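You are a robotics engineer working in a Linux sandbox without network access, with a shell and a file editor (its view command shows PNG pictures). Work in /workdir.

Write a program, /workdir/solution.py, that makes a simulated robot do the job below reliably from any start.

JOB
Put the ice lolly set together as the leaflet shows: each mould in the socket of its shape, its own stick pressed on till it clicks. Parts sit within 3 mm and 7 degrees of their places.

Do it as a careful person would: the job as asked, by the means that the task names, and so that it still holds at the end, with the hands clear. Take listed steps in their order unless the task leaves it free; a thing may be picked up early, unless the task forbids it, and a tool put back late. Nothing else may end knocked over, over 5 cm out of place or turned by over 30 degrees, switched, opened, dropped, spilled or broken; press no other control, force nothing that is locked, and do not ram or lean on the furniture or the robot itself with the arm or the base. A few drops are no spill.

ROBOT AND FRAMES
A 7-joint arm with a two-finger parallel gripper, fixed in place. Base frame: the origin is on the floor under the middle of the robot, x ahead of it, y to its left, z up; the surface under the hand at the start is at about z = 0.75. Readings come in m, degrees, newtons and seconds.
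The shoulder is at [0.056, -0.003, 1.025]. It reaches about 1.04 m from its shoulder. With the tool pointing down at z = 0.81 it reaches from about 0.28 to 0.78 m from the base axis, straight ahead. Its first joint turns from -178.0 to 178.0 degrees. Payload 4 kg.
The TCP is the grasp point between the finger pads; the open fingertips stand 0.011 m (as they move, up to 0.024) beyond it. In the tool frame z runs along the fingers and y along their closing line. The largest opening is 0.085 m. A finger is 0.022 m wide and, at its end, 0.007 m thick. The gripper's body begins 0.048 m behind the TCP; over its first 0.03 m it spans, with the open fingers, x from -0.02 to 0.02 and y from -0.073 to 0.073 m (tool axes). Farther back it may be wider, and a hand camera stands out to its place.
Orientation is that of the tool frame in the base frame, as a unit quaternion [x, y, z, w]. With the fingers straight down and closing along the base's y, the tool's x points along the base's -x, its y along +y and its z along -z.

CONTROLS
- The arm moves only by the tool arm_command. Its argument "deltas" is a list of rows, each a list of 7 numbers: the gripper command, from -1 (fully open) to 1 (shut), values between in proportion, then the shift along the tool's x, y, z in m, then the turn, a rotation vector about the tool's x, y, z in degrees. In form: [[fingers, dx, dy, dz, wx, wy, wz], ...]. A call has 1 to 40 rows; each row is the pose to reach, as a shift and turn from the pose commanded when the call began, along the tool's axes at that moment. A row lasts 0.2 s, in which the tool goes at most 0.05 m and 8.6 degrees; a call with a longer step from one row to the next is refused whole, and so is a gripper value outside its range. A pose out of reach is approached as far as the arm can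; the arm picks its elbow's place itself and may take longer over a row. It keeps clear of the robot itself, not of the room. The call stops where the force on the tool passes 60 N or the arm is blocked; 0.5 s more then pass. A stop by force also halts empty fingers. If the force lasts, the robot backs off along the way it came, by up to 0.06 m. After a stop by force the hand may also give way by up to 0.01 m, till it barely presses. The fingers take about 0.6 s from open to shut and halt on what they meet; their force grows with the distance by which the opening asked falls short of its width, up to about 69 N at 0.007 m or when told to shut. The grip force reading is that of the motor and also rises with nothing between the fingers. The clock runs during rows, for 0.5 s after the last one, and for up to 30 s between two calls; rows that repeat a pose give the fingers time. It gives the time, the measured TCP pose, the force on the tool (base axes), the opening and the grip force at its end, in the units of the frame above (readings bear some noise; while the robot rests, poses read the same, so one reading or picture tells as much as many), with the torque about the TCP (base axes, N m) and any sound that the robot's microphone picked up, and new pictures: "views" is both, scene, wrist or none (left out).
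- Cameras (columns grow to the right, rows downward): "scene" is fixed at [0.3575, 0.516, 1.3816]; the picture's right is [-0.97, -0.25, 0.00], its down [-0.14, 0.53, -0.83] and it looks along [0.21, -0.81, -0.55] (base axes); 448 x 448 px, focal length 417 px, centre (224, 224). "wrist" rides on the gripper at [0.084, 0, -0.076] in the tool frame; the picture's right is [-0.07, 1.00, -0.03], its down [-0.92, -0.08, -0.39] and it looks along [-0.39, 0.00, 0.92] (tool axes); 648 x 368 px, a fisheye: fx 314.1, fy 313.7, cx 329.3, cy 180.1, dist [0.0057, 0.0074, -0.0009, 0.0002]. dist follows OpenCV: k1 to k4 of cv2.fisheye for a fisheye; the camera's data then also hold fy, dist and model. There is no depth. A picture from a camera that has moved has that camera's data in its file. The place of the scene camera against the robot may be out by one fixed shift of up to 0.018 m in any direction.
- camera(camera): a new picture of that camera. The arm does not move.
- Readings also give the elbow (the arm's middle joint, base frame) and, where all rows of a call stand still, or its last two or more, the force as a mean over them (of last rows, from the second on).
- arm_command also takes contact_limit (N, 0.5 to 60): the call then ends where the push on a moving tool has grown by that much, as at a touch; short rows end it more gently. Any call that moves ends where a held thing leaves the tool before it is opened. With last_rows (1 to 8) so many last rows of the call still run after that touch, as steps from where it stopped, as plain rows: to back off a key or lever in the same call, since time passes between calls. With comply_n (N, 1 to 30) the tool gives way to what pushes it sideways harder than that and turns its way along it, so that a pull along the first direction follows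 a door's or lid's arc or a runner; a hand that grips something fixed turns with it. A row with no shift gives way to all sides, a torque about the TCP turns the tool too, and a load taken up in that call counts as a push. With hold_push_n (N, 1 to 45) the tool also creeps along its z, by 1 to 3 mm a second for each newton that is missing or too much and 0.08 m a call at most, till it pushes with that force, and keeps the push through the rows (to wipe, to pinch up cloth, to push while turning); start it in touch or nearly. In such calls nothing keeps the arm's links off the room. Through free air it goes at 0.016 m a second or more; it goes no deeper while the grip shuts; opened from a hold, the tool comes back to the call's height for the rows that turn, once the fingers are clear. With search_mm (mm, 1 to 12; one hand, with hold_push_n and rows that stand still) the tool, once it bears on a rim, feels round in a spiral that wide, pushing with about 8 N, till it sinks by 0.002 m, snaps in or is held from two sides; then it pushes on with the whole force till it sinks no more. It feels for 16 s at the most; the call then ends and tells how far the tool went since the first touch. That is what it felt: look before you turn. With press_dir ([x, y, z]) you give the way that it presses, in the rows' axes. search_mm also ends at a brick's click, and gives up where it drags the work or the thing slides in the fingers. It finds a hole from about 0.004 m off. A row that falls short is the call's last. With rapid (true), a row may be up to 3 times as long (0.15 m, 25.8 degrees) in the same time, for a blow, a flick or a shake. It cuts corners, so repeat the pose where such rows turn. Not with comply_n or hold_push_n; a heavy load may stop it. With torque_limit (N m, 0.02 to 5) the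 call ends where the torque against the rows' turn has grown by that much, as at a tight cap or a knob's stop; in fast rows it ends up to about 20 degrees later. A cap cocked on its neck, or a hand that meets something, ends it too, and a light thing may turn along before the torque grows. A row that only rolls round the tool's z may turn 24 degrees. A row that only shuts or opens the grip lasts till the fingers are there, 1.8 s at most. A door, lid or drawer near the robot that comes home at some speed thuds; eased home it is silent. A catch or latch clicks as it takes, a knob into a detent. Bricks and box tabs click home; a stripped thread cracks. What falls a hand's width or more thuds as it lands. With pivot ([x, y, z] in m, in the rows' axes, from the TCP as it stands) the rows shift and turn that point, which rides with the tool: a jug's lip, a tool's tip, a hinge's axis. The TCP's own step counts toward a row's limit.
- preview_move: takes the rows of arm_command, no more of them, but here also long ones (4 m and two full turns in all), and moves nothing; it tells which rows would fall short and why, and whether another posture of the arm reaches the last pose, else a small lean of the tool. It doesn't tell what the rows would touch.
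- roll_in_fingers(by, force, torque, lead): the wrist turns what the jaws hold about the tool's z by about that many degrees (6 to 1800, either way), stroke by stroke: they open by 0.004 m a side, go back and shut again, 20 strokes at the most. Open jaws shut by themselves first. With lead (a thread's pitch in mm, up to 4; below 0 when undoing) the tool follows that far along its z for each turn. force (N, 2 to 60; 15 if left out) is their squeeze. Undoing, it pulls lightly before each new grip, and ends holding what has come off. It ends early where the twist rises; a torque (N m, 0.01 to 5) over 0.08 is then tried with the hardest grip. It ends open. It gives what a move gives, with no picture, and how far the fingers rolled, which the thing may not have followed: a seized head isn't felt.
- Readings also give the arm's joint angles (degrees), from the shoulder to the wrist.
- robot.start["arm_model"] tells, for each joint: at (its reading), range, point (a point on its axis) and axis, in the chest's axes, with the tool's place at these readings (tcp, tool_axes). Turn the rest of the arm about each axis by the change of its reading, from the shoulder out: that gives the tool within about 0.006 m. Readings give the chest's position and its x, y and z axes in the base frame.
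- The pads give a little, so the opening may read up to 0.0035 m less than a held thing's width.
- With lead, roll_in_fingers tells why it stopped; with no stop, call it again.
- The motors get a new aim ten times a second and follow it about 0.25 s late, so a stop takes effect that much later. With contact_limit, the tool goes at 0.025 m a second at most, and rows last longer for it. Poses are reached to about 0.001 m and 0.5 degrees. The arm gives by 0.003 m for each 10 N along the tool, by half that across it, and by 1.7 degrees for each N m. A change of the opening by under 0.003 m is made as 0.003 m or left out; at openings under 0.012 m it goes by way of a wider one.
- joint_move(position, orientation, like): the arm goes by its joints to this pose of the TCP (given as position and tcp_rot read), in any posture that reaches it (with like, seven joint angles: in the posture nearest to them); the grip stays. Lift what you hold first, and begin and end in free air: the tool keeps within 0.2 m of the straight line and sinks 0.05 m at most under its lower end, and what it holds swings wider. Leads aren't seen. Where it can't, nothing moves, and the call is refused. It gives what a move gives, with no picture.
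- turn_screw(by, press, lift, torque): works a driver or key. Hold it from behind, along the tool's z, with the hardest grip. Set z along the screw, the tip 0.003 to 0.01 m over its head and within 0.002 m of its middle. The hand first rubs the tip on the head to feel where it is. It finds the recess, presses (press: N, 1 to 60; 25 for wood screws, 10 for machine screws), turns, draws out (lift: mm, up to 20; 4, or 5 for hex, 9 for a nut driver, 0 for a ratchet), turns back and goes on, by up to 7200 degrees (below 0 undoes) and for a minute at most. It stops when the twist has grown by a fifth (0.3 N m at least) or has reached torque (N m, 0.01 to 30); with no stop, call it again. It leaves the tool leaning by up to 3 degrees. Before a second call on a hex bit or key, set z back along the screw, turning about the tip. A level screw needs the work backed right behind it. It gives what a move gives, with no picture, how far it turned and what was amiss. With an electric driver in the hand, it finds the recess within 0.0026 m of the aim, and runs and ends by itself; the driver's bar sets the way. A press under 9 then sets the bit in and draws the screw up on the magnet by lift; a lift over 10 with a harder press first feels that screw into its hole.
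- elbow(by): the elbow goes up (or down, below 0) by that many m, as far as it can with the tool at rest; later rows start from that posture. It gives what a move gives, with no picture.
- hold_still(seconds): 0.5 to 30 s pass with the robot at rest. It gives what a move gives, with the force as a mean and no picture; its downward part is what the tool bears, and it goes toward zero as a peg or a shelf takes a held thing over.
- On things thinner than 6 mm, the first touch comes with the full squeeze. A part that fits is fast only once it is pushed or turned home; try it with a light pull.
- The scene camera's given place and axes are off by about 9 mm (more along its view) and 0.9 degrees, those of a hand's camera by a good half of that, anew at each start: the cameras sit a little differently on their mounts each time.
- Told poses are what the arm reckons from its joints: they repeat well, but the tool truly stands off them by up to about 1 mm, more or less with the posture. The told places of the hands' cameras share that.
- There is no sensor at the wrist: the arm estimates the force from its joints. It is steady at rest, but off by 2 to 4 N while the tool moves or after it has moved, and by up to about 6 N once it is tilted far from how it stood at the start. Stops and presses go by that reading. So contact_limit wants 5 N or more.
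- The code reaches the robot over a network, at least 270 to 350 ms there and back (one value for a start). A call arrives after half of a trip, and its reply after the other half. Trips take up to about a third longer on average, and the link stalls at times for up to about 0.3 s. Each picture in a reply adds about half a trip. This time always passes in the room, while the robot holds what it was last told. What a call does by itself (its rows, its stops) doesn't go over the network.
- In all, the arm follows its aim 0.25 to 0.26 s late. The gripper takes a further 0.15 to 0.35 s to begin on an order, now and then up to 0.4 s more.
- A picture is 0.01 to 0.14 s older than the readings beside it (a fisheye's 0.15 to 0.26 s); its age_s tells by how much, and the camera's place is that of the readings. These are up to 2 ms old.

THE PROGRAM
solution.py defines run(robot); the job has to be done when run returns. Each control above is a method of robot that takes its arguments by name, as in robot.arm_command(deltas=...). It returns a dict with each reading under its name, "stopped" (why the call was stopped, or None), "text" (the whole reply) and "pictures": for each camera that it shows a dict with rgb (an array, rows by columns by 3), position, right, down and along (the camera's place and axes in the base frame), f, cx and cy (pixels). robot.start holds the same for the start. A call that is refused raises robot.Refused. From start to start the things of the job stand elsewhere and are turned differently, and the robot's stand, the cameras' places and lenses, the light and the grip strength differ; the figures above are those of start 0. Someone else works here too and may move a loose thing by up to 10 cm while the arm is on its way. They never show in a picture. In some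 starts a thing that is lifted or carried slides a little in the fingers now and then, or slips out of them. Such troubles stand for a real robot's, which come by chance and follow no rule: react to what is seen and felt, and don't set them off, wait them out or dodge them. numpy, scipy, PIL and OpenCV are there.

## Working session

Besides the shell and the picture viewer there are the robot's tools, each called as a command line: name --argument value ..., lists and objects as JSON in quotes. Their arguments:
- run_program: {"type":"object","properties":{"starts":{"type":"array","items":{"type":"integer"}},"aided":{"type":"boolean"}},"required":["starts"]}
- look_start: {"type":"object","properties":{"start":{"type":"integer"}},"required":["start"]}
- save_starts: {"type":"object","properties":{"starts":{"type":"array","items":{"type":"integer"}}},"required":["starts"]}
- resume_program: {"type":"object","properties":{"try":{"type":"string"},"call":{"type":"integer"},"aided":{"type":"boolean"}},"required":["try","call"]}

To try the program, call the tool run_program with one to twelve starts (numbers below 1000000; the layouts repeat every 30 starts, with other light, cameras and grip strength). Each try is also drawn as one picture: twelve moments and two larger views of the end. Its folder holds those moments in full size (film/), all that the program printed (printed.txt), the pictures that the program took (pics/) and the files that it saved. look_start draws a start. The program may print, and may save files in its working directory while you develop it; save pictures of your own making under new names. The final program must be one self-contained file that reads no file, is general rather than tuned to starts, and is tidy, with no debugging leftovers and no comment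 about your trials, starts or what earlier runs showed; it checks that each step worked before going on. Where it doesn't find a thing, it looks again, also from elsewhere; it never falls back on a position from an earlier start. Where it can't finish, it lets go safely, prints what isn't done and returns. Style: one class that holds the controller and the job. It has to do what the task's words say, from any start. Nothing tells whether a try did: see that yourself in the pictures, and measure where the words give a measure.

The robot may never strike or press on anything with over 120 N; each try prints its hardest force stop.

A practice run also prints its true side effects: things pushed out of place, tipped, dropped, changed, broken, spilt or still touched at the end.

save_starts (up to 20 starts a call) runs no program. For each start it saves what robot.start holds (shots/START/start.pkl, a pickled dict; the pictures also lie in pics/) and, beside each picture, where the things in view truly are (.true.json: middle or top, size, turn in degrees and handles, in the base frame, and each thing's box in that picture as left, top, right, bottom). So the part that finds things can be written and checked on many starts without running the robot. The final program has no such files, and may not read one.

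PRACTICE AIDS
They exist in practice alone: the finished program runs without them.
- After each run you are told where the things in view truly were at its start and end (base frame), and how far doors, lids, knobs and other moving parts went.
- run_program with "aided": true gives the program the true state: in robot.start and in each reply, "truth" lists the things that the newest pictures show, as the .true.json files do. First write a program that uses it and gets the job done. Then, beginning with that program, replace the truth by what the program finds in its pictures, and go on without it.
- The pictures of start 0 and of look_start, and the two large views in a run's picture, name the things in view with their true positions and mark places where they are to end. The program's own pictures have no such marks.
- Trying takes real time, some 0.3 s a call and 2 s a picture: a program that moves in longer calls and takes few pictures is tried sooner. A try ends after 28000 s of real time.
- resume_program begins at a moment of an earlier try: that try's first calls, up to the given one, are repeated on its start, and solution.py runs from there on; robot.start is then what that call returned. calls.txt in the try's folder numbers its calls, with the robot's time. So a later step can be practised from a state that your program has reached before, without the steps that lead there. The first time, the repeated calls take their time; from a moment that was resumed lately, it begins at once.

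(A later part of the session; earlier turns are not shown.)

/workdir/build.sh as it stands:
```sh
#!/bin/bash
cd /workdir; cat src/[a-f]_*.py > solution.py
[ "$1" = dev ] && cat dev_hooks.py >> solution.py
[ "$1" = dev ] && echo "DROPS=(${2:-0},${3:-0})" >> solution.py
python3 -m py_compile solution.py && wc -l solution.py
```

```bash
cd /workdir && cat src/f_job.py
```

```text
    # ------------------------------------------------------------ planning

    def crowding(self, tool, opening, obstacles, ground):
        """A cost for how near the hand comes to other things, and to the ground under the part."""
        boxes = hand_boxes(opening)
        room, lowest = gaps(tool, boxes, obstacles), bottoms(tool, boxes)
        fingers = min(room[:6].min(), lowest[:6].min() - ground)
        body = min(room[6:].min(), lowest[6:].min() - self.table - BOARD_HEIGHT)
        return 12 * (over(fingers, 6, 1) + over(body, 25, 5))

    def reaching(self, tool):
        return self.strain(tool) + self.strain(frame(UP * 110) @ tool) / 2

    def effort(self, tool, opening, obstacles):
        cost = self.reaching(tool)
        return cost + self.crowding(tool, opening, obstacles, self.table) if cost < np.inf else cost

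    def choose_place(self, places, later_costs=repeat(0)):
        """The best for the hand of the poses that the held part may be put in, with its cost."""
        part = self.held
        obstacles = thinned(self.obstacles(part), 4)
        options = [(place, later + self.effort(place @ inv(part.in_hand), part.grip.width + 9, obstacles))
                   for place, later in zip(places, later_costs)]
        return min(options, key=lambda option: option[1], default=(None, np.inf))

    def seats(self, part):
        return turned([seat_of(part, self.stand)], SHAPES[part.shape].folds)

    def standing_places(self, part):
        return turned([frame(spot + UP * LENGTH["mould"] * part.scale) for spot in self.spots], 18)

    def lying_places(self, part):
        """Where a part can wait lying, and what it costs to take it by its top from there."""
        lying = frame(turn=(LYING_TILT[part.kind], 0, 0)) @ frame(UP * MIDDLE[part.kind])
        by_top = spin(-90) @ frame(-UP * 14, (0, 135, 0)) @ frame(-UP * 20)
        heights = np.array([-np.vstack(solids_of(part, pose))[:, 2].min() for pose in turned([lying], 12)])
        obstacles = thinned(self.obstacles(part), 4)
        options = [(sum(self.effort(frame(UP * 18) @ place @ lying @ by_top @ frame(-UP * back), 62, obstacles)
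                        for back in (0, 10, 60)), place @ lying) for place in turned(map(frame, self.spots), 12)]
        places, costs = [], []
        for cost, place in sorted(options, key=lambda option: option[0])[:100]:
            for height, rolled in zip(heights, turned([place], 12)):
                places.append(frame(UP * height) @ rolled)
                costs.append(min(cost, 50 + cost / 50) + (height - heights.min()) / 2)
        return places, costs

    def choose_grip(self, part, patience):
        """The grip that suits best both where the part is and where it has to go, and its cost here."""
        around, others = thinned(self.obstacles(None), 4), thinned(self.obstacles(part), 4)
        ground = surface_of(part)[:, 2].min()
        options = [(grip.cost + self.reaching(part.pose @ grip.pose), grip)
                   for grip in grips(part) if (part.pose @ grip.pose)[2, 2] < -0.3]
        best, least = (None, np.inf), np.inf
        for cost, grip in sorted(options, key=lambda option: option[0]):
            tool, later = part.pose @ grip.pose, 0 if grip.by_top else grip.detour / patience
            if cost + later < least:
                cost += 30 * sum(apart(tool, earlier) < 14 for earlier in self.tried)
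            for back in (0, 60):
                if cost + later < least and cost < 150:
                    cost += 2 * self.crowding(tool @ frame(-UP * back), grip.width + 15, around, ground)
            if cost + later < least and cost < 150:
                if grip.by_top:
                    later = min(grip.detour / patience,
                                *(self.effort(seat @ grip.pose, grip.width + 9, others) for seat in self.seats(part)))
                if cost + later < least:
                    best, least = (grip, cost), cost + later
        return best

    def choose_drag(self, part):
        """The way to slide a fallen part into the open, and the tool's pose with the shut fingers on it."""
        points, others, middle = surface_of(part), thinned(self.obstacles(part), 4), middle_of(part)
        in_the_way = cKDTree(others[abs(others[:, 2] - points[:, 2].min() - 47) < 40, :2])

        def cost_of(way):
            room = in_the_way.query((points + np.linspace(0.1, 1, 10)[:, None, None] * way)[..., :2])[0]
            reach = norm((middle + way - self.shoulder) * LEVEL)
            return (100 * (room < 6).mean(1).max() + 20 * over(room[-1], 45, 10) / len(points)
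                    + ((reach - 540) / 70) ** 2 + norm(way) / 100)

        def effort_of(tool):
            astray = norm(carry(tool, UP * finger_reach(0)) - touch)
            return 5 * astray + sum(self.effort(frame(way * share) @ tool, 0, others) for share in (0, 0.5, 1))

        def outcome(way):
            return cost_of(way) + min(self.choose_grip(altered(part, pose=frame(way) @ part.pose), 1)[1], 80) / 2

        ways = [way for length in (30, 55, 80, 110, 150) for way in sorted(circle(length, 0), key=cost_of)[:3]]
        way = min(ways, key=outcome)
        touch = middle + UP * (middle[2] - points[:, 2].min()) - unit(way) * 5
        outward = unit((middle - self.shoulder) * LEVEL)
        pointings = [unit(outward * lean + np.cross(UP, outward) * aside - UP)
                     for lean, aside in product((0, 0.3, 0.6, 0.9, 1.3), (0, -0.4, 0.4))]
        tool = min((self.tool_pose(touch - pointing * finger_reach(0), pointing, roll)
                    for pointing, roll in product(pointings, (0, -45, 45, -90, 90, -135, 135))), key=effort_of)
        if effort_of(tool) > 120:
            raise RuntimeError("the hand can't get at it")
        return way, tool

    # ------------------------------------------------------------ the job

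    def drag(self, part):
        """Slides a fallen part under the fingertips to where there is more room to grip it."""
        self.opening = 30
        self.travel(frame(UP * 70) @ self.choose_drag(part)[1])
        if not self.measure(part, [self.look()]):
            raise RuntimeError("it is no longer where it was")
        way, tool = self.choose_drag(part)
        self.opening = 0
        self.move(frame(UP * 70) @ tool, frame(UP * 30) @ tool)
        self.shift(-UP * 38, 1.5, contact_limit=6)
        self.shift(-UP * 2)
        self.shift(way, 4, contact_limit=15)
        self.shift(UP * 50, 12)
        part.pose = frame((self.aim - tool)[:3, 3] * LEVEL) @ part.pose

    def pick(self, part, patience=1):
        for _ in range(3):
            grip, expected = self.choose_grip(part, patience)[0], part.pose
            if not grip:
                raise RuntimeError("the hand can't get at it")
            self.opening = grip.width + 15
            self.travel(part.pose @ grip.pose @ frame(-UP * 95))
            views = [self.look()]
            if not self.measure(part, views):
                raise RuntimeError("it is no longer where it was")
            if apart(expected, part.pose) < 18:
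                break
        self.move(part.pose @ grip.pose @ frame(-UP * 42))
        if not self.measure(part, [self.look(), *views]):
            raise RuntimeError("it is no longer where it was")
        self.move(part.pose @ grip.pose @ frame(-UP * 34))
        self.tried.append(part.pose @ grip.pose)
        if not self.shift((part.pose @ grip.pose - self.aim)[:3, 3], 4, contact_limit=8):
            if apart(self.aim, part.pose @ grip.pose) > 7:
                raise RuntimeError("the fingers met something")
            self.shift(UP * 2)
        self.set_fingers(grip.width - SQUEEZE[part.kind])
        part.origin, part.in_hand = part.pose, inv(self.tool()) @ part.pose
        part.grip, part.bare, part.firm = grip, np.inf, tilt_of(part.pose) < 4
        self.held = part
        self.pushed.discard(part.key)
        self.check_hold()

    def line_up(self, part):
        """Brings the held part over its seat, with an eye on both; gives the seat."""
        def over_seat(height):
            return frame(UP * height) @ seat_of(part, self.stand) @ turn @ inv(part.in_hand)

        for surveyed in (False, True):
            seat, cost = self.choose_place(self.seats(part))
            if cost > 100:
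                raise RuntimeError("the hand can't get at its seat")
            turn, obstacles, before = inv(seat_of(part, self.stand)) @ seat, self.obstacles(part), self.stand.pose
            self.travel(min((over_seat(120) @ frame((0, side, 0)) for side in (-70, 70)),
                            key=lambda pose: self.strain(pose) + over(gaps(pose, self.boxes(), obstacles), 60, 30)))
            views = [self.look()]
            seen = self.measure_stand(self.stand, views)
            if seen or surveyed:
                self.move(over_seat(120), over_seat(80))
                seen = self.measure_stand(self.stand, [self.look(), *views])
            if surveyed or part.shape in seen or len(seen) >= (2 if apart(before, self.stand.pose) < 3 else 3):
                break
            self.take_stock()
            if self.due() != part.key:
                raise RuntimeError("an earlier part has left its seat")
        self.move(over_seat(62))
        self.shift((over_seat(ENTRY[part.kind] * part.scale + 3) - self.aim)[:3, 3], 5, contact_limit=7)
        return seat_of(part, self.stand) @ turn

    def push_home(self, part, seat):
        """Lowers the part by feel, and presses a stick on till it clicks; tells whether it went home."""
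        ahead = unit(self.aim[:3, 0] * LEVEL)  # along the camera's view, where it judges least well
        for along, aside, twist in HOPS:
            goal = frame(ahead * along + np.cross(UP, ahead) * aside) @ seat @ spin(twist) @ inv(part.in_hand)
            self.shift(UP * (4 + GIVE * abs(self.push())))
            self.move(frame(UP * (self.aim - goal)[2, 3]) @ goal)
            for force in PRESSES[part.kind]:
                self.shift((goal - self.aim)[:3, 3] - UP * (4 + GIVE * force), 1.5, contact_limit=force)
                if part.kind == "mould" and (part.pose - seat)[2, 3] < 17:
                    self.pushed.add(part.key)
                if part.key in self.pushed:
                    return True
        return False

    def let_go(self):
        """Eases off, opens the fingers a little and draws them back, making sure that the part stays."""
        part, self.held = self.held, None
        self.shift((self.tool() - self.aim)[:3, 3], 4)
        self.shift(UP * np.clip(self.push() / 6, 0.1, 8), 2)
        for opening in (4, 9, 13):
            self.set_fingers(part.grip.width + opening)
            self.shift(-UP * 4, 1.5, contact_limit=7)
            self.set_fingers(part.grip.width + opening + 5)
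            back = self.aim[:3, 2] * -20
            self.shift(back, 10)
            view, clinging = self.look(), self.tool() @ part.in_hand
            pose, fit = max((fit_part(part, guess, [view], [1, 1, 1, 1, 1, 2], (8, 5, 3, 2), [])
                             for guess in (part.pose, clinging)), key=lambda found: found[1])
            if fit < 0.5 or apart(pose, part.pose) < apart(pose, clinging) + 4:
                break
            self.shift(-back, 2, contact_limit=7)
        self.shift(self.aim[:3, 2] * -45, 15)

    def set_down(self):
        """Sets the held part down for the time being: upright if it can be, at worst where it was."""
        part = self.held
        place, cost = self.choose_place(self.standing_places(part) if part.kind == "mould" and part.grip.by_top else [])
        if cost > 40:
            place, cost = self.choose_place(*self.lying_places(part))
            if cost > 100 or tilt_of(part.origin) < 20:
                place = part.origin
        upright = tilt_of(place) < 20
        self.travel(frame(UP * 75) @ place @ inv(part.in_hand))
        self.look()
        self.move(frame(UP * 60) @ place @ inv(part.in_hand))
        if self.shift(-UP * 30, 5, contact_limit=7):
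            self.shift(-UP * (40 if upright else 29), 1.2, contact_limit=7)
        part.bare = BARE[part.kind] if upright else np.inf
        self.let_go()

    def take(self, part):
        """Lifts the part in a grip that serves to seat it; a fallen one may be set down in between."""
        for patience in (1, 0.6, 0.4, 0.25):
            misses = sum(norm(earlier[:3, 3] - middle_of(part)) < 60 for earlier in self.tried)
            if has_fallen(part) and self.choose_grip(part, patience)[1] > 50 - 20 * misses:
                self.drag(part)
                if self.choose_grip(part, patience)[1] > 50 / patience ** 2:
                    continue
            self.pick(part, patience)
            self.shift((part.pose[:3, 2] if tilt_of(part.pose) < 45 else UP) * 58, 12)
            if part.grip.by_top and self.choose_place(self.seats(part))[1] <= part.grip.detour / patience:
                return
            self.set_down()
        raise RuntimeError("it has not been got by its top")

    def place(self, key):
        if key not in self.parts:
            raise RuntimeError("it is not in sight")
        part = self.parts[key]
        if abs(self.state["joint angles"][2]) > 40:
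            self.rise()
        nearest = min(self.seats(part), key=lambda seat: apart(seat, part.pose))
        begun = norm((nearest - part.pose)[:2, 3]) < 8 and not has_fallen(part)
        if begun:
            self.pick(part)
        else:
            self.take(part)
        for _ in range(2):
            if self.push_home(part, nearest if begun else self.line_up(part)):
                break
            begun = part.firm = False
            self.shift(UP * 70, 12)
        else:
            raise RuntimeError("it does not go in")
        part.bare = SEATED_BARE[part.kind]
        self.done.add(key)
        self.let_go()
        self.check_seat(part)

    def check_seat(self, part):
        """Makes sure that the part has stayed in its seat; in doubt, everything is looked over."""
        views = [self.look()]
        if part.shape not in self.measure_stand(self.stand, views):
            if part.kind == "mould" and self.measure(part, views) and not is_home(part, self.stand):
                self.done.remove((part.kind, part.shape))
            self.take_stock()

    def back_off(self):
        """Sets down what the hand holds, and takes the hand out of the way."""
        with suppress(RuntimeError, self.robot.Refused):
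            if self.held:
                self.set_down()
        with suppress(RuntimeError, self.robot.Refused):
            if not self.held:
                self.set_fingers(self.state["gripper_width"] * 1000 + 12)
            self.shift(self.aim[:3, 2] * -30, 10)
            self.rise()

    def due(self):
        return next((key for key in ORDER if key not in self.done), None)

    def work(self):
        """Places the parts in their order, and looks everything over after any trouble and at the end."""
        tries, sure = Counter(), False
        while tries[key := self.due()] < ATTEMPTS:
            tries[key] += 1
            try:
                if not (sure and key):
                    self.take_stock()
                if not self.due():
                    break
                if key == self.due():
                    self.place(key)
                sure = True
            except (RuntimeError, ValueError, self.robot.Refused) as trouble:
                print(f"At the {key[1]} {key[0]}: {trouble}." if key else f"At the last look: {trouble}.")
                self.back_off()
                sure = False
        self.back_off()
        missing = [f"the {shape} {kind}" for kind, shape in ORDER if (kind, shape) not in self.done]
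        print("Not in place: " + ", ".join(missing) + "." if missing else "The set is put together.")


def run(robot):
    LollyJob(robot).work()
```

```bash
cd /workdir && cat src/a_model.py src/c_plan.py
```

```text
"""Puts the ice lolly set together: five moulds into the stand, then a stick on each.

Lengths are in millimetres and angles in degrees, except at the robot's interface.
A pose is a 4 x 4 matrix. A part's frame lies in the middle of its top, with z up
along its axis; the stand's frame lies in the middle of its top face.
"""
from collections import Counter
from contextlib import suppress
from functools import lru_cache
from itertools import permutations, product, repeat
from types import SimpleNamespace

import cv2
import numpy as np
from numpy.linalg import inv, norm
from scipy.spatial import cKDTree
from scipy.spatial.transform import Rotation

# The set at its nominal size; its real size is measured on the stand.
# half: from the axis to a mould's faces at the rim; corner: the radius between them.
SHAPES = {
    "hexagon": SimpleNamespace(faces=6, folds=6, half=(17, 17), corner=4, socket=(64, 29), hues=(195, 245)),
    "flat": SimpleNamespace(faces=4, folds=2, half=(13, 23), corner=6, socket=(0, 29), hues=(4, 38)),
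    "square": SimpleNamespace(faces=4, folds=4, half=(16, 16), corner=4, socket=(-64, 29), hues=(90, 155)),
    "triangle": SimpleNamespace(faces=3, folds=3, half=(14.5, 14.5), corner=8, socket=(36, -33), hues=(27, 65)),
    "round": SimpleNamespace(faces=8, folds=24, half=(18, 18), corner=17.99, socket=(-36, -30), hues=(-35, 15)),
}
# The leaflet's steps: the row of three moulds, the row of two, then their sticks likewise.
ORDER = list(product(("mould", "stick"), SHAPES))
LENGTH = {"mould": 85, "stick": 96}
MIDDLE = {"mould": 40, "stick": 34}  # depth of the middle of a part's bulk under its top
BARE = {"mould": 70, "stick": 46}  # how much of a part shows above its holder
SEATED_BARE = {"mould": 53, "stick": 42}  # and how much above its seat
ENTRY = {"mould": 31, "stick": 22}  # the last of its way, on which it may touch
STAND_SIZE = (192, 120, 34)
SOCKET_DEPTH = 29
KNOB_RADIUS = 8
BLADE_RADIUS = 2.5
STICK_RISE = 44  # from a mould's rim to the top of its seated stick
BOARD_HEIGHT = 21
HOLDER_HEIGHT = {"mould": 30, "stick": 73}  # the rings and tubes on the boards, above the table
LYING_TILT = {"mould": 87, "stick": 111}
TALLEST = 136  # from the table to the top of a seated stick

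ATTEMPTS = 7
# Where a part that won't go in is tried next: ahead, aside and turned.
HOPS = ((0, 0, 0), (-1.5, 0, 0), (1.5, 0, 0), (0, 0, 4), (0, 0, -4), (0, 1.5, 0), (0, -1.5, 0), (-3, 0, 0), (3, 0, 0))
OPEN = 85
PAD_MIDDLE = 12  # from the TCP to where the pads take hold
GRIP_DEPTH = {"mould": 9, "stick": 12}  # from a part's top to where it is held
FALLEN_GRIP_DEPTHS = {"mould": (14, 40, 70), "stick": (12, 68)}
SQUEEZE = {"mould": 7, "stick": 10}  # how far the fingers are told to close beyond its width
PRESSES = {"mould": (7,), "stick": (12, 25, 45)}  # in newtons, tried in turn till a part is home
GIVE = 0.3  # how far the arm yields to a newton along the tool

UP = np.array([0.0, 0.0, 1.0])
LEVEL = np.array([1.0, 1.0, 0.0])


# ---------------------------------------------------------------- geometry

def frame(shift=(0, 0, 0), turn=(0, 0, 0)):
    pose = np.eye(4)
    pose[:3, :3] = cv2.Rodrigues(np.radians(np.asarray(turn, float)))[0]
    pose[:3, 3] = shift
    return pose


def spin(angle):
    return frame(turn=(0, 0, angle))


def carry(pose, points):
    return np.asarray(points) @ pose[:3, :3].T + pose[:3, 3]


def unit(vector):
    return vector / (norm(vector, axis=-1, keepdims=True) + 1e-12)


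def angle_between(a, b):
    return np.degrees(np.arccos(np.clip(unit(a) @ unit(b), -1, 1)))


def turn_of(pose):
    return Rotation.from_matrix(pose[:3, :3]).as_rotvec(degrees=True)


def rigid(pose):
    return frame(pose[:3, 3], turn_of(pose))


def apart(one, other):
    """How far two poses are from each other, millimetres and degrees counted alike."""
    step = inv(one) @ other
    return norm(step[:3, 3]) + norm(turn_of(step))


def tilt_of(pose):
    return angle_between(pose[:3, 2], UP)


def nudged(pose, step):
    """The pose shifted, and turned about its own origin, along the base's axes."""
    moved = frame(turn=step[3:6]) @ pose
    moved[:3, 3] = pose[:3, 3] + step[:3]
    return moved


def ring(shape, grow, z):
    """A mould's rim outline, grown by so much all round, anticlockwise at height z."""
    form = SHAPES[shape]
    corners = []
    for face in range(form.faces):
        turns = np.radians(-90 + 360 / form.faces * np.linspace(face, face + 1, 6))
        outward = np.c_[np.cos(turns), np.sin(turns)]
        reach = np.array([form.half[face % 2], form.half[(face + 1) % 2]]) - form.corner
        corners.append(np.linalg.solve(outward[[0, -1]], reach) + max(form.corner + grow, 0.05) * outward)
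    flat = np.vstack(corners)
    return np.c_[flat, np.full(len(flat), float(z))]


def circle(radius, z):
    turns = np.linspace(0, 2 * np.pi, 24, endpoint=False)
    return np.c_[radius * np.cos(turns), radius * np.sin(turns), np.full(24, float(z))]


def level_grid(middle, cell):
    """Points in rows and columns over the square metre about the middle."""
    x, y = np.mgrid[-500:501:cell, -500:501:cell]
    return np.dstack([x, y, 0 * x]) + middle


@lru_cache(maxsize=None)
def nominal_solids(kind, shape):
    """A part as a union of convex solids, each given by its corner points."""
    if kind == "mould":
        stacks = [[ring(shape, -4 * t, -LENGTH[kind] * t) for t in np.linspace(0, 1, 4)]]
    else:
        stacks = [
            [ring(shape, 4.1, -35.2), ring(shape, 4.1, -41.2)],
            [ring(shape, -2, -41), ring(shape, -2, -48)],
            [circle(7.6, 0), circle(7.9, -4), circle(6.7, -11.2)],
            [circle(6.7, -11.2), circle(6.3, -40)],
            [circle(BLADE_RADIUS, -45), circle(BLADE_RADIUS, -91), circle(1.3, -LENGTH[kind])],
        ]
    return [np.vstack(stack) for stack in stacks]


def solids_of(part, pose):
    return [carry(pose, solid * part.scale) for solid in nominal_solids(part.kind, part.shape)]


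def altered(part, **changes):
    return SimpleNamespace(**vars(part) | changes)


def middle_of(part):
    return carry(part.pose, -UP * MIDDLE[part.kind] * part.scale)


def holder_of(part):
    """The rim of the ring or tube that a part stands in."""
    rim = ring(part.shape, 0, -LENGTH["mould"]) if part.kind == "mould" else circle(14, -BARE["stick"])
    return carry(part.pose, rim * part.scale) * LEVEL + UP * HOLDER_HEIGHT[part.kind] * part.scale


def socket_mouth(shape):
    return ring(shape, -2, 0) + [*SHAPES[shape].socket, 0]


def seat_of(part, stand):
    """Where the part belongs: a mould in its socket, a stick on top of that."""
    height = LENGTH["mould"] - SOCKET_DEPTH + STICK_RISE * (part.kind == "stick")
    return stand.pose @ frame(np.array([*SHAPES[part.shape].socket, height]) * stand.scale)


def turned(poses, count):
    """The poses, each in so many ways round its own axis."""
    return [pose @ spin(360 * index / count) for pose in poses for index in range(count)]


def has_fallen(part):
    return tilt_of(part.pose) > 20


def is_home(part, stand):
    """Whether the part's pose is that of its seat, as nearly as pictures can tell."""
    off = inv(seat_of(part, stand)) @ part.pose
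    fold = 360 / SHAPES[part.shape].folds
    twist = (turn_of(off)[2] + fold / 2) % fold - fold / 2
    return norm(off[:2, 3]) < 4 and off[2, 3] < 3 and abs(twist) < 10 and tilt_of(off) < 7


def finger_reach(opening):
    """How far the fingertips stand beyond the TCP: they swing forward as they close."""
    return 24 - 13 * (max(opening - 12, 0) / 73) ** 2


def hand_boxes(opening):
    """Hand and wrist as boxes (low corner, high corner) in the tool frame, the fingers' six first."""
    gap, tip = opening / 2, finger_reach(opening)
    finger = np.array([
        [[-11, gap, tip - 38], [11, gap + 7, tip]],
        [[-9, gap + 7, tip - 40], [9, gap + 14, tip - 5]],
        [[-20, gap - 1, tip - 90], [20, gap + 31, tip - 36]],
    ])
    body = np.array([
        [[-20, -45, -90], [20, 45, -48]],
        [[-10, -60, -80], [10, 60, -55]],
        [[-45, -45, -260], [45, 45, -78]],
        [[-75, -75, -360], [75, 75, -260]],
        [[-60, -22, -145], [-35, 22, -85]],
        [[35, -22, -125], [108, 22, -68]],
        [[35, -48, -185], [78, 48, -135]],
    ])
    return np.concatenate([finger, np.sort(finger * [1, -1, 1], axis=1), body])


# ---------------------------------------------------------------- grips and room for the hand

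def grips(part):
    """Ways to take a part: the tool's pose in the part's frame, the width there and a cost.

    A standing part is taken by its top; a fallen one also in ways that only serve to move it.
    The detour is what it costs to set the part down from that grip and to take it anew.
    """
    form = SHAPES[part.shape]
    smooth = part.kind == "stick" or part.shape == "round"
    top, *lower = FALLEN_GRIP_DEPTHS[part.kind] if has_fallen(part) else [GRIP_DEPTH[part.kind]]
    tilts = range(-150, 151, 10) if has_fallen(part) else range(-50, 51, 5)
    angles = range(0, 360, 15 if smooth else 90 if form.faces == 4 else 30)
    for depth, angle in product([top, *lower], angles):
        if part.kind == "stick":
            outline = circle(KNOB_RADIUS if depth == top else BLADE_RADIUS, 0)
        else:
            outline = ring(part.shape, (GRIP_DEPTH["mould"] - depth) / 21, 0)
        if not smooth:  # the pads bear on the faces' ends, not on the rounding between them
            outline = outline.reshape(form.faces, -1, 3)[:, [0, -1]].reshape(-1, 3)
        points = carry(spin(-angle), outline * part.scale)
        sides = [points[abs(points[:, 1] - end) < 0.2].mean(0) for end in (points[:, 1].min(), points[:, 1].max())]
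        pinch = spin(angle) @ frame(np.mean(sides, 0) * (not smooth) - UP * depth)
        on_corners = not smooth and form.faces != 4 and angle % 60 == 30
        for tilt, short in product(tilts, (0, 4, 8)):
            lean = max(tilt / 15, -tilt / 24)  # dearer where the camera would see the part end on
            by_top = depth == top and abs(tilt) <= 70
            detour = 38 if not by_top else 15 if part.kind == "mould" and abs(tilt) <= 50 else 26
            yield SimpleNamespace(pose=pinch @ frame(turn=(0, 180 + tilt, 0)) @ frame(-UP * (PAD_MIDDLE + short)),
                                  width=np.ptp(points[:, 1]), by_top=by_top, detour=detour if lower else np.inf,
                                  cost=min(lean ** 2, 2 * lean, 8) + short / 2 + 6 * on_corners)


def surface_of(part):
    """Points all over a part, as an obstacle."""
    loops = []
    for solid in nominal_solids(part.kind, part.shape):
        upper, lower = (solid[solid[:, 2] == z] for z in solid[[0, -1], 2])
        loops += [along_loop(loop, 7)[0] for loop in np.linspace(upper, lower, 2 + int(np.ptp(solid[:, 2]) / 10))]
    return carry(part.pose, np.vstack(loops) * part.scale)


def thinned(points, cell):
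    return points[np.unique(np.round(points / cell), axis=0, return_index=True)[1]]


def gaps(tool, boxes, points):
    """How far each of the boxes, which ride with the tool, is from the nearest of the points."""
    local = carry(inv(tool), points)
    local = local[((local > boxes[:, 0].min(0) - 60) & (local < boxes[:, 1].max(0) + 60)).all(1), None]
    return np.maximum(boxes[:, 0] - local, local - boxes[:, 1]).max(2).min(0, initial=60)


def bottoms(tool, boxes):
    """The height of each box's lowest corner."""
    return tool[2, 3] + (boxes * tool[2, :3]).min(1).sum(1)


def over(value, easy, hard):
    """A cost that begins at the easy value and is 1 at the hard one."""
    return np.sum(np.maximum((value - easy) / (hard - easy), 0) ** 2)
```

```bash
cd /workdir && cat src/d_ctrl.py src/e_look.py
```

```text
# ---------------------------------------------------------------- the controller and the job

class LollyJob:
    """Drives the robot through the job. A step that did not work raises a RuntimeError."""

    def __init__(self, robot):
        self.robot, self.state = robot, robot.start
        model = robot.start["arm_model"]
        axes = np.array([*model["point"], model["tcp"]]) * 1000
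        self.shoulder = np.array(robot.start["chest position"]) * 1000 + [*axes[0, :2], axes[1, 2]]
        self.links = norm(np.diff(axes[1::2], axis=0), axis=1)
        self.stretch = self.links[0] + self.links[1] - 15
        self.aim = self.tool()  # the commanded pose, from which rows count
        self.opening = OPEN
        self.mount = np.eye(4)  # the hand camera's true pose in its told one
        self.table = 750
        self.stand = None
        self.parts = {}
        self.clutter = np.empty((0, 3))
        self.holders = []
        self.spots = []
        self.sightings = []  # for each survey, the points on tall things
        self.surveys = 0
        self.held = None
        self.tried = []  # the tool's poses at grips that are not to be repeated lightly
        self.pushed = set()  # the parts that went home since they were last taken
        self.done = set()

    # ------------------------------------------------------------ the arm's build

    def tool(self):
        return frame(np.array(self.state["position"]) * 1000,
                     Rotation.from_quat(self.state["tcp_rot"]).as_rotvec(degrees=True))

    def limbs(self, point, pointing):
        """Upper arm and forearm as vectors, with the elbow up."""
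        upper, fore, hand = self.links
        wrist = point - hand * pointing - self.shoulder
        ahead = unit(wrist)
        along = min((upper ** 2 - fore ** 2 + wrist @ wrist) / (2 * norm(wrist)), upper - 0.1)
        elbow = ahead * along + unit(UP - ahead * ahead[2]) * np.sqrt(upper ** 2 - along ** 2)
        return elbow, wrist - elbow

    def tool_pose(self, point, pointing, roll):
        """The pose with the given angle of the last joint, drawn in and leant as far as the joints demand."""
        for _ in range(60):
            wrist = sum(self.limbs(point, pointing))
            within = point - unit(wrist * LEVEL) * max(norm(wrist) - self.stretch, 0) * norm(wrist) / norm(wrist[:2])
            upper, fore = self.limbs(within, pointing)
            under = unit(np.cross(np.cross(upper, fore), fore))
            if 14 < angle_between(fore, pointing) < 113 and pointing @ under > 0 and angle_between(upper, fore) < 141:
                break
            pointing = unit(pointing + 0.025 * unit(unit(fore) + 2 * under))
        x = unit(fore - pointing * (fore @ pointing))
        pose = frame(within)
        pose[:3, :3] = np.c_[x, np.cross(pointing, x), pointing]
        return pose @ spin(-roll)

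    def joints(self, pose):
        """The joint angles for a tool pose, with the elbow up; the fifth without its sign."""
        upper, fore = self.limbs(pose[:3, 3], pose[:3, 2])
        outward = unit((upper + fore) * LEVEL)
        turn, lean, roll = np.degrees(np.arctan2([outward[1], upper @ outward, fore @ pose[:3, 1]],
                                                 [outward[0], upper[2], fore @ pose[:3, 0]]))
        twist = angle_between(np.cross(upper, fore), np.cross(fore, pose[:3, 2]))
        return np.array([turn, lean, 0, angle_between(upper, fore), twist, angle_between(fore, pose[:3, 2]), roll])

    def strain(self, pose):
        """How awkward a pose is for the arm; infinite where it can't be had."""
        reach = norm(sum(self.limbs(pose[:3, 3], pose[:3, 2])))
        *_, elbow, twist, wrist, roll = self.joints(pose)
        value = np.array([reach, elbow, twist, wrist, -wrist, abs(roll)])
        easy, hard = np.array([[self.stretch - 45, 125, 45, 95, -35, 70], [self.stretch, 141, 90, 113, -14, 150]])
        return 4 * over(value, easy, hard) if (value < hard).all() else np.inf

    def station(self, azimuth, radius, lean, roll=0):
        """A pose high above everything, with the fingers leaning away from the robot."""
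        outward = spin(azimuth)[:3, 0]
        pointing = unit(outward * np.tan(np.radians(lean)) - UP)
        return self.tool_pose(self.shoulder + outward * radius + UP * 165, pointing, roll)

    # ------------------------------------------------------------ moving

    def follow(self, poses, batch=20, **options):
        """Sends the tool through the poses; tells whether it did so without a stop."""
        for first in range(0, len(poses), batch):
            steps = inv(self.aim) @ np.array(poses[first:first + batch])
            rows = [[1 - 2 * self.opening / OPEN, *step[:3, 3] / 1000, *turn_of(step)] for step in steps]
            self.state = self.robot.arm_command(deltas=np.round(rows, 6).tolist(), **options)
            # A stop resets the commanded pose; in free air it is drawn gently to the measured one.
            lag = inv(self.aim @ steps[-1]) @ self.tool()
            share = 1 if self.state["stopped"] else 0.15 * (self.push() < 5)
            self.aim = rigid(self.aim @ steps[-1] @ frame(lag[:3, 3] * share, turn_of(lag) * share))
            if self.held:
                self.check_hold()
            if self.state["stopped"]:
                return False
            if apart(np.eye(4), lag) > 10 + norm(self.state["ft_force"]) / 2:
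                self.aim = self.tool()
                raise RuntimeError("the arm fell short")
        return True

    def check_hold(self):
        part = self.held
        part.pose = self.tool() @ part.in_hand
        if part.kind == "stick" and "snap" in str(self.state.get("heard")):
            self.pushed.add(part.key)
        if self.state["gripper_width"] * 1000 < self.opening + 1.2:
            self.held = None
            raise RuntimeError("it is not between the fingers")

    def path(self, start, goal):
        """Poses a row apart; the last joint goes evenly, and so never through its limit."""
        rolls = [self.joints(start)[6], self.joints(goal)[6]]
        rolls = [roll + 360 * round((self.state["joint angles"][6] - roll) / 360) * (abs(roll) > 158) for roll in rolls]
        count = 1 + int(max(norm((goal - start)[:3, 3]) / 38,
                            np.hypot(angle_between(start[:3, 2], goal[:3, 2]), rolls[1] - rolls[0]) / 7))
        poses = [start]
        for point, pointing, roll in zip(*(np.linspace(*ends, count + 1)[1:] for ends in
                                           ((start[:3, 3], goal[:3, 3]), (start[:3, 2], goal[:3, 2]), rolls))):
            step = inv(poses[-1]) @ self.tool_pose(point, unit(pointing), roll)
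            rows = 1 + int(max(norm(step[:3, 3]) / 45, norm(turn_of(step)) / 8))
            poses += [poses[-1] @ frame(step[:3, 3] * share, turn_of(step) * share)
                      for share in np.linspace(0, 1, rows + 1)[1:]]
        return poses[1:]

    def move(self, *goals):
        """Through free air, coming to rest at each goal."""
        poses = [self.aim]
        for goal in goals:
            poses += self.path(poses[-1], goal)
            poses += poses[-1:] * 2
        if not self.follow(poses[1:]):
            raise RuntimeError("the arm was stopped on its way")

    def travel(self, goal):
        """Up, across over everything in the way, and down to the goal."""
        ends = self.aim, goal
        boxes, obstacles = self.boxes(), self.obstacles(self.held)
        hanging = max(pose[2, 3] - bottoms(pose, boxes).min() for pose in self.path(*ends))
        lowest = self.table + TALLEST * self.stand.scale + 12 + hanging
        for height in lowest + np.arange(0, 200, 20):
            raised = [frame(UP * max(height - end[2, 3], 0)) @ end for end in ends]
            if min(gaps(pose, boxes, obstacles).min() for pose in self.path(*raised)) > 25:
                break
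        self.move(*raised, goal)

    def shift(self, way, step=20, **options):
        """Straight along the way in rows of the given length; tells whether nothing stopped it."""
        shares = np.linspace(0, 1, int(norm(way) / step) + 2)[1:]
        return self.follow([frame(way * share) @ self.aim for share in (*shares, 1)], 40, **options)

    def set_fingers(self, opening):
        self.opening = float(np.clip(opening, 0, OPEN))
        self.follow([self.aim] * 4)

    def push(self):
        return self.state["ft_force"][2]

    def rise(self):
        """Up above everything."""
        offset = self.aim[:3, 3] - self.shoulder
        self.move(frame(UP * max(125 - offset[2], 0)) @ self.aim,
                  self.station(np.degrees(np.arctan2(offset[1], offset[0])), 600, 27))
        self.straighten(12)

    def straighten(self, slack):
        """Brings the elbow back on top if it has wandered; only for high in the air."""
        angles = self.joints(self.aim)
        if abs(angles - self.state["joint angles"])[:3].max() > slack:
            with suppress(self.robot.Refused):
                self.state = self.robot.joint_move(position=self.state["position"], orientation=self.state["tcp_rot"],
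                                                   like=angles.tolist())
                self.aim = self.tool()

    def boxes(self):
        """The hand with what it holds."""
        if not self.held:
            return hand_boxes(self.opening)
        load = [(solid.min(0), solid.max(0)) for solid in solids_of(self.held, self.held.in_hand)]
        return np.concatenate([hand_boxes(self.opening), load])

    def obstacles(self, but):
        length, width, _ = np.array(STAND_SIZE) * self.stand.scale / 2
        top = list(product(np.linspace(-length, length, 20), np.linspace(-width, width, 13), [0]))
        return np.vstack([self.clutter, carry(self.stand.pose, top),
                          *(surface_of(part) for part in self.parts.values() if part is not but)])

    # ------------------------------------------------------------ looking

    def resting(self, but=None):
        return [part for part in self.parts.values() if part is not self.held and part is not but]

    def look(self):
        """A picture at rest. What the hand holds is measured in it, and then masked out."""
        self.follow([self.aim], views="wrist")
        view = make_view(self.state["pictures"]["wrist"], self.tool(), self.state["gripper_width"] * 1000, self.mount)
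        if self.held:
            if self.measure(self.held, [view]):
                self.held.in_hand = inv(view.tool) @ self.held.pose
            view.free = uncovered(view, [self.held])
        return view

    def measure(self, part, views):
        """Brings the part's pose up to date; tells whether it was found about where it was."""
        def fitted(start, spread, reaches):
            pose, fit = fit_part(part, start, views, spread, (*reaches, 8, 5, 3, 2, 2), self.resting(part))
            if fit < 0.75:  # a gloss may have paled it
                pale = altered(part, saturation=0.5)
                other = fit_part(pale, start, views, spread, (*reaches, 8, 5, 3, 2, 2), self.resting(part))
                if other[1] > fit + 0.15:
                    return other
            return pose, fit

        pose, spread, reach, good, fair = part.pose, [2, 2, 2, 2, 2, 4], 8, 0.85, 0.6
        if part is self.held and part.firm:  # it is only expected to slide up or down
            spread, reach, good, fair = [0.15, 0.15, 4, 0.15, 0.15, 0.7], 14, 0.45, 0.45
        elif part is not self.held and part.kind == "mould" and tilt_of(pose) < 4:  # it stands on its flat bottom
            pose, spread = frame(pose[:3, 3], turn_of(pose) * UP), [2, 2, 2, 0.05, 0.05, 4]
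        pose, fit = fitted(pose, spread, [reach])
        if fit < good:
            far_pose, far_fit = fitted(part.pose, [8] * 6, [28, 22, 16, 12])
            if far_fit > max(fit + 0.15, 0.6):
                pose, fit = far_pose, far_fit
        if fit > fair:
            part.pose = pose
        return fit > fair

    def measure_stand(self, guess, views):
        """Brings the stand up to date by its sockets or what is in them; gives the shapes that fit."""
        reaches, found = (10, 6, 3, 2, 2), {}
        seated = {key: altered(self.parts[key], pose=seat_of(self.parts[key], guess)) for key in self.done}
        for shape, form in SHAPES.items():
            top = seated.get(("stick", shape)) or seated.get(("mould", shape))
            others = [part for part in seated.values() if part is not top]
            if top:
                pose, fit = fit_part(top, top.pose, views, [6, 6, 0.01, 0.01, 0.01, 2], reaches, others)
            else:
                stand, _, fit = fit_stand(guess, views, [shape], [6, 6] + [0] * 11, reaches, others)
                pose = stand.pose @ frame(np.array([*form.socket, 0]) * guess.scale)
            if fit > 0.55:
                found[shape] = complex(*form.socket) * guess.scale, complex(*pose[:2, 3]), fit ** 4
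        if len(found) < 2:
            return set()
        model, seen, weight = map(np.array, zip(*found.values()))
        for _ in range(4):
            model_middle, seen_middle = np.average([model, seen], 1, weight)
            turn = np.exp(1j * np.angle((weight * (seen - seen_middle)) @ (model - model_middle).conj()))
            origin = seen_middle - turn * model_middle
            miss = abs(origin + turn * model - seen)
            weight = weight / (1 + (miss / 2) ** 2)
        if (miss < 2.5).sum() < 2:
            return set()
        self.stand.pose = frame((origin.real, origin.imag, guess.pose[2, 3]), UP * np.angle(turn, deg=True))
        for key in self.done:
            self.parts[key].pose = seat_of(self.parts[key], self.stand)
        return {shape for shape, off in zip(found, miss) if off < 2.5}

    def survey(self):
        """Pictures of the whole table, from other places each time."""
        swing, roll = ((0, 0), (9, 25), (-9, -25))[self.surveys % 3]
        self.surveys += 1
        self.rise()
        views = []
        for radius, lean, azimuths in ((460, 5, np.linspace(-60, 46, 7)), (590, 27, np.linspace(42, -54, 7))):
            for index, azimuth in enumerate(azimuths, self.surveys):
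                self.move(self.station(azimuth + swing, radius - 25 * (-1) ** index, lean, roll))
                self.straighten(40)
                views.append(self.look())
        return views[::-1]

    def stand_guesses(self, views, z, filled=()):
        return sorted(filter(None, (spot_stand(view, z, filled) for view in views)), key=lambda guess: guess.miss)

    def calibrate(self, views):
        """Finds the stand and, on its sockets, the set's size and how the camera sits on the hand."""
        for stand in self.stand_guesses(views, self.table + STAND_SIZE[2]):
            far = views_of(views, stand.pose[:3, 3], 80, 6) or views
            stand, mount, fit = fit_stand(stand, far, SHAPES, [20, 20, 20, 0, 0, 5, 0.1, 0, 0, 0, 1, 1, 1], (10, 8, 5, 3))
            if fit > 0.8:
                break
        else:
            raise RuntimeError("the stand is not in sight")
        middle = stand.pose[:3, 3]
        outward = unit((middle - self.shoulder) * LEVEL)
        near = []
        for roll, lean, aside, height in ((-120, 0.35, 0, 310), (120, 0.35, 0, 310),
                                          (80, 0.2, -0.1, 150), (0, 0.35, 0, 150), (-80, 0.2, 0.1, 150)):
            pointing = outward * lean + np.cross(UP, outward) * aside - UP
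            self.move(self.tool_pose(middle - pointing * height, unit(pointing), roll) @ frame((0.45 * height - 50, 0, 0)))
            near.append(self.look())
        for view in far + near:
            set_mount(view, mount)
        stand, change, fit = fit_stand(stand, far + near, SHAPES, [20, 20, 20, 0, 0, 5, 0.1, 6, 6, 12, 1, 1, 1],
                                       (16, 10, 6, 3, 2, 2))
        if fit < 0.9:
            raise RuntimeError("the pictures of the stand don't agree")
        self.stand, self.mount = stand, mount @ change
        self.table = stand.pose[2, 3] - STAND_SIZE[2] * stand.scale
        for view in views:
            set_mount(view, self.mount)

    def find_stand(self, views):
        """Finds the stand again, and notes the sockets that have lost their moulds."""
        filled = [thing.point for thing in coloured_things(views, self.table, [])]
        for guess in [self.stand, *self.stand_guesses(views, self.stand.pose[2, 3], filled)]:
            guess.scale = self.stand.scale
            near = views_of(views, guess.pose[:3, 3], 80, 4) or views
            seen = self.measure_stand(guess, near)
            if len(seen) >= 3:
                break
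        else:
            raise RuntimeError("the stand is not in sight")
        for shape in SHAPES.keys() - seen:
            if fit_stand(self.stand, near, [shape], [1, 1] + [0] * 11, (3, 2))[2] > 0.8:
                self.done -= {("mould", shape), ("stick", shape)}

    def find_parts(self, views):
        """Finds the loose parts, and notes those that were pushed home and are there after all."""
        earlier = self.parts
        self.parts = {key: part for key, part in earlier.items() if key in self.done or part is self.held}
        for upright in (True, False):
            for thing in coloured_things(views, self.table, self.resting()):
                wanted = [key for key in ORDER if key not in self.parts]
                if part := recognise(thing, wanted, self.stand, views, self.resting(), upright):
                    self.parts[part.key] = part
        for key, part in earlier.items():
            near = views_of(views, middle_of(part), 30, 4)
            if key not in self.parts and near and self.measure(part, near):
                self.parts[key] = part
        for key, part in self.parts.items():
            if key in self.pushed and is_home(part, self.stand):
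                self.done.add(key)
            elif key not in earlier and not has_fallen(part):
                self.holders.append(holder_of(part) + UP * self.table)

    def take_stock(self):
        """Finds anew the stand, the loose parts and what else stands about."""
        views = self.survey()
        if self.stand:
            self.find_stand(views)
        else:
            self.calibrate(views)
        self.find_parts(views)
        self.sightings.append(tall_things(views, self.table))
        for part in self.resting():
            surface = cKDTree(surface_of(part))
            self.sightings = [cloud[surface.query(cloud)[0] > 25] for cloud in self.sightings[-3:]]
        middle = self.stand.pose[:3, 3] * LEVEL + UP * self.table
        tops, boards = thinned(np.vstack([*self.sightings, *self.holders]), 8), board_tops(views, middle)
        columns = np.vstack([tops - UP * drop for drop in range(0, 300, 15)])
        self.clutter = np.vstack([thinned(columns[columns[:, 2] > self.table], 8), boards])
        boards = boards[cKDTree(np.vstack([middle, *self.holders])).query(boards)[0] < 130]
        spots = level_grid(middle, 30).reshape(-1, 3)
        in_reach = abs(norm((spots - self.shoulder) * LEVEL, axis=1) - 510) < 170
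        on_table = cKDTree(np.vstack([boards, circle(130, 0) + middle])).query(spots)[0] < 115
        free = cKDTree(self.obstacles(self.held)[:, :2]).query(spots[:, :2])[0] > 55
        self.spots = bare_spots(views, spots[in_reach & on_table & free])
```

```bash
cd /workdir && ./build.sh dev && tail -3 solution.py && cat odd.sh brief.sh
```

```text
1467 solution.py
        if 'REPLAY' not in globals():
            _s.stdout.close(); _s.stdout=out; print(''.join(l for l in open('dev.txt') if l.startswith(('The ','Not ','At ')) or 'Error' in l))
DROPS=(0,0)
#!/bin/bash
# odd.sh RUN.. : like brief.sh but only the steps that were not plain
for r in "$@"; do ./brief.sh $r | grep -vE "^== [a-z]+ [a-z]+ call [0-9]+ at \[[^]]*\] tilt [012] (#[0-9]+ (touch|None) (None|snap) ){0,2}push_home True[^#]*$" | sed -E 's/stand \[.*\] k/k/; s/ q \[[^]]*\]//g; s/ [a-z]{2}:(1.00|0.9[0-9])\/[012]\b//g' | grep -v '^$'; done
#!/bin/bash
# brief.sh RUN : only the notable lines
for r in "$@"; do echo "--- $r"; grep -E "==|^The |^Not |^At |push_home|set_down|drag #|DROP|#[0-9]+ (stopped|None)|REFUSED|Error|take_stock" /workdir/runs/$r/dev.txt | sed -E 's/ clock [0-9.]+//; s/stopped in row [0-9]+: //; s/ F \[.*\] q / q /; s/ (None|snap|thud) \[.*/ \1/; s/ +/ /g' | awk '/^==|^The|^Not|^At|take_stock/{printf "\n"} {printf "%s", $0} END{print ""}' | cut -c1-260; done
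```

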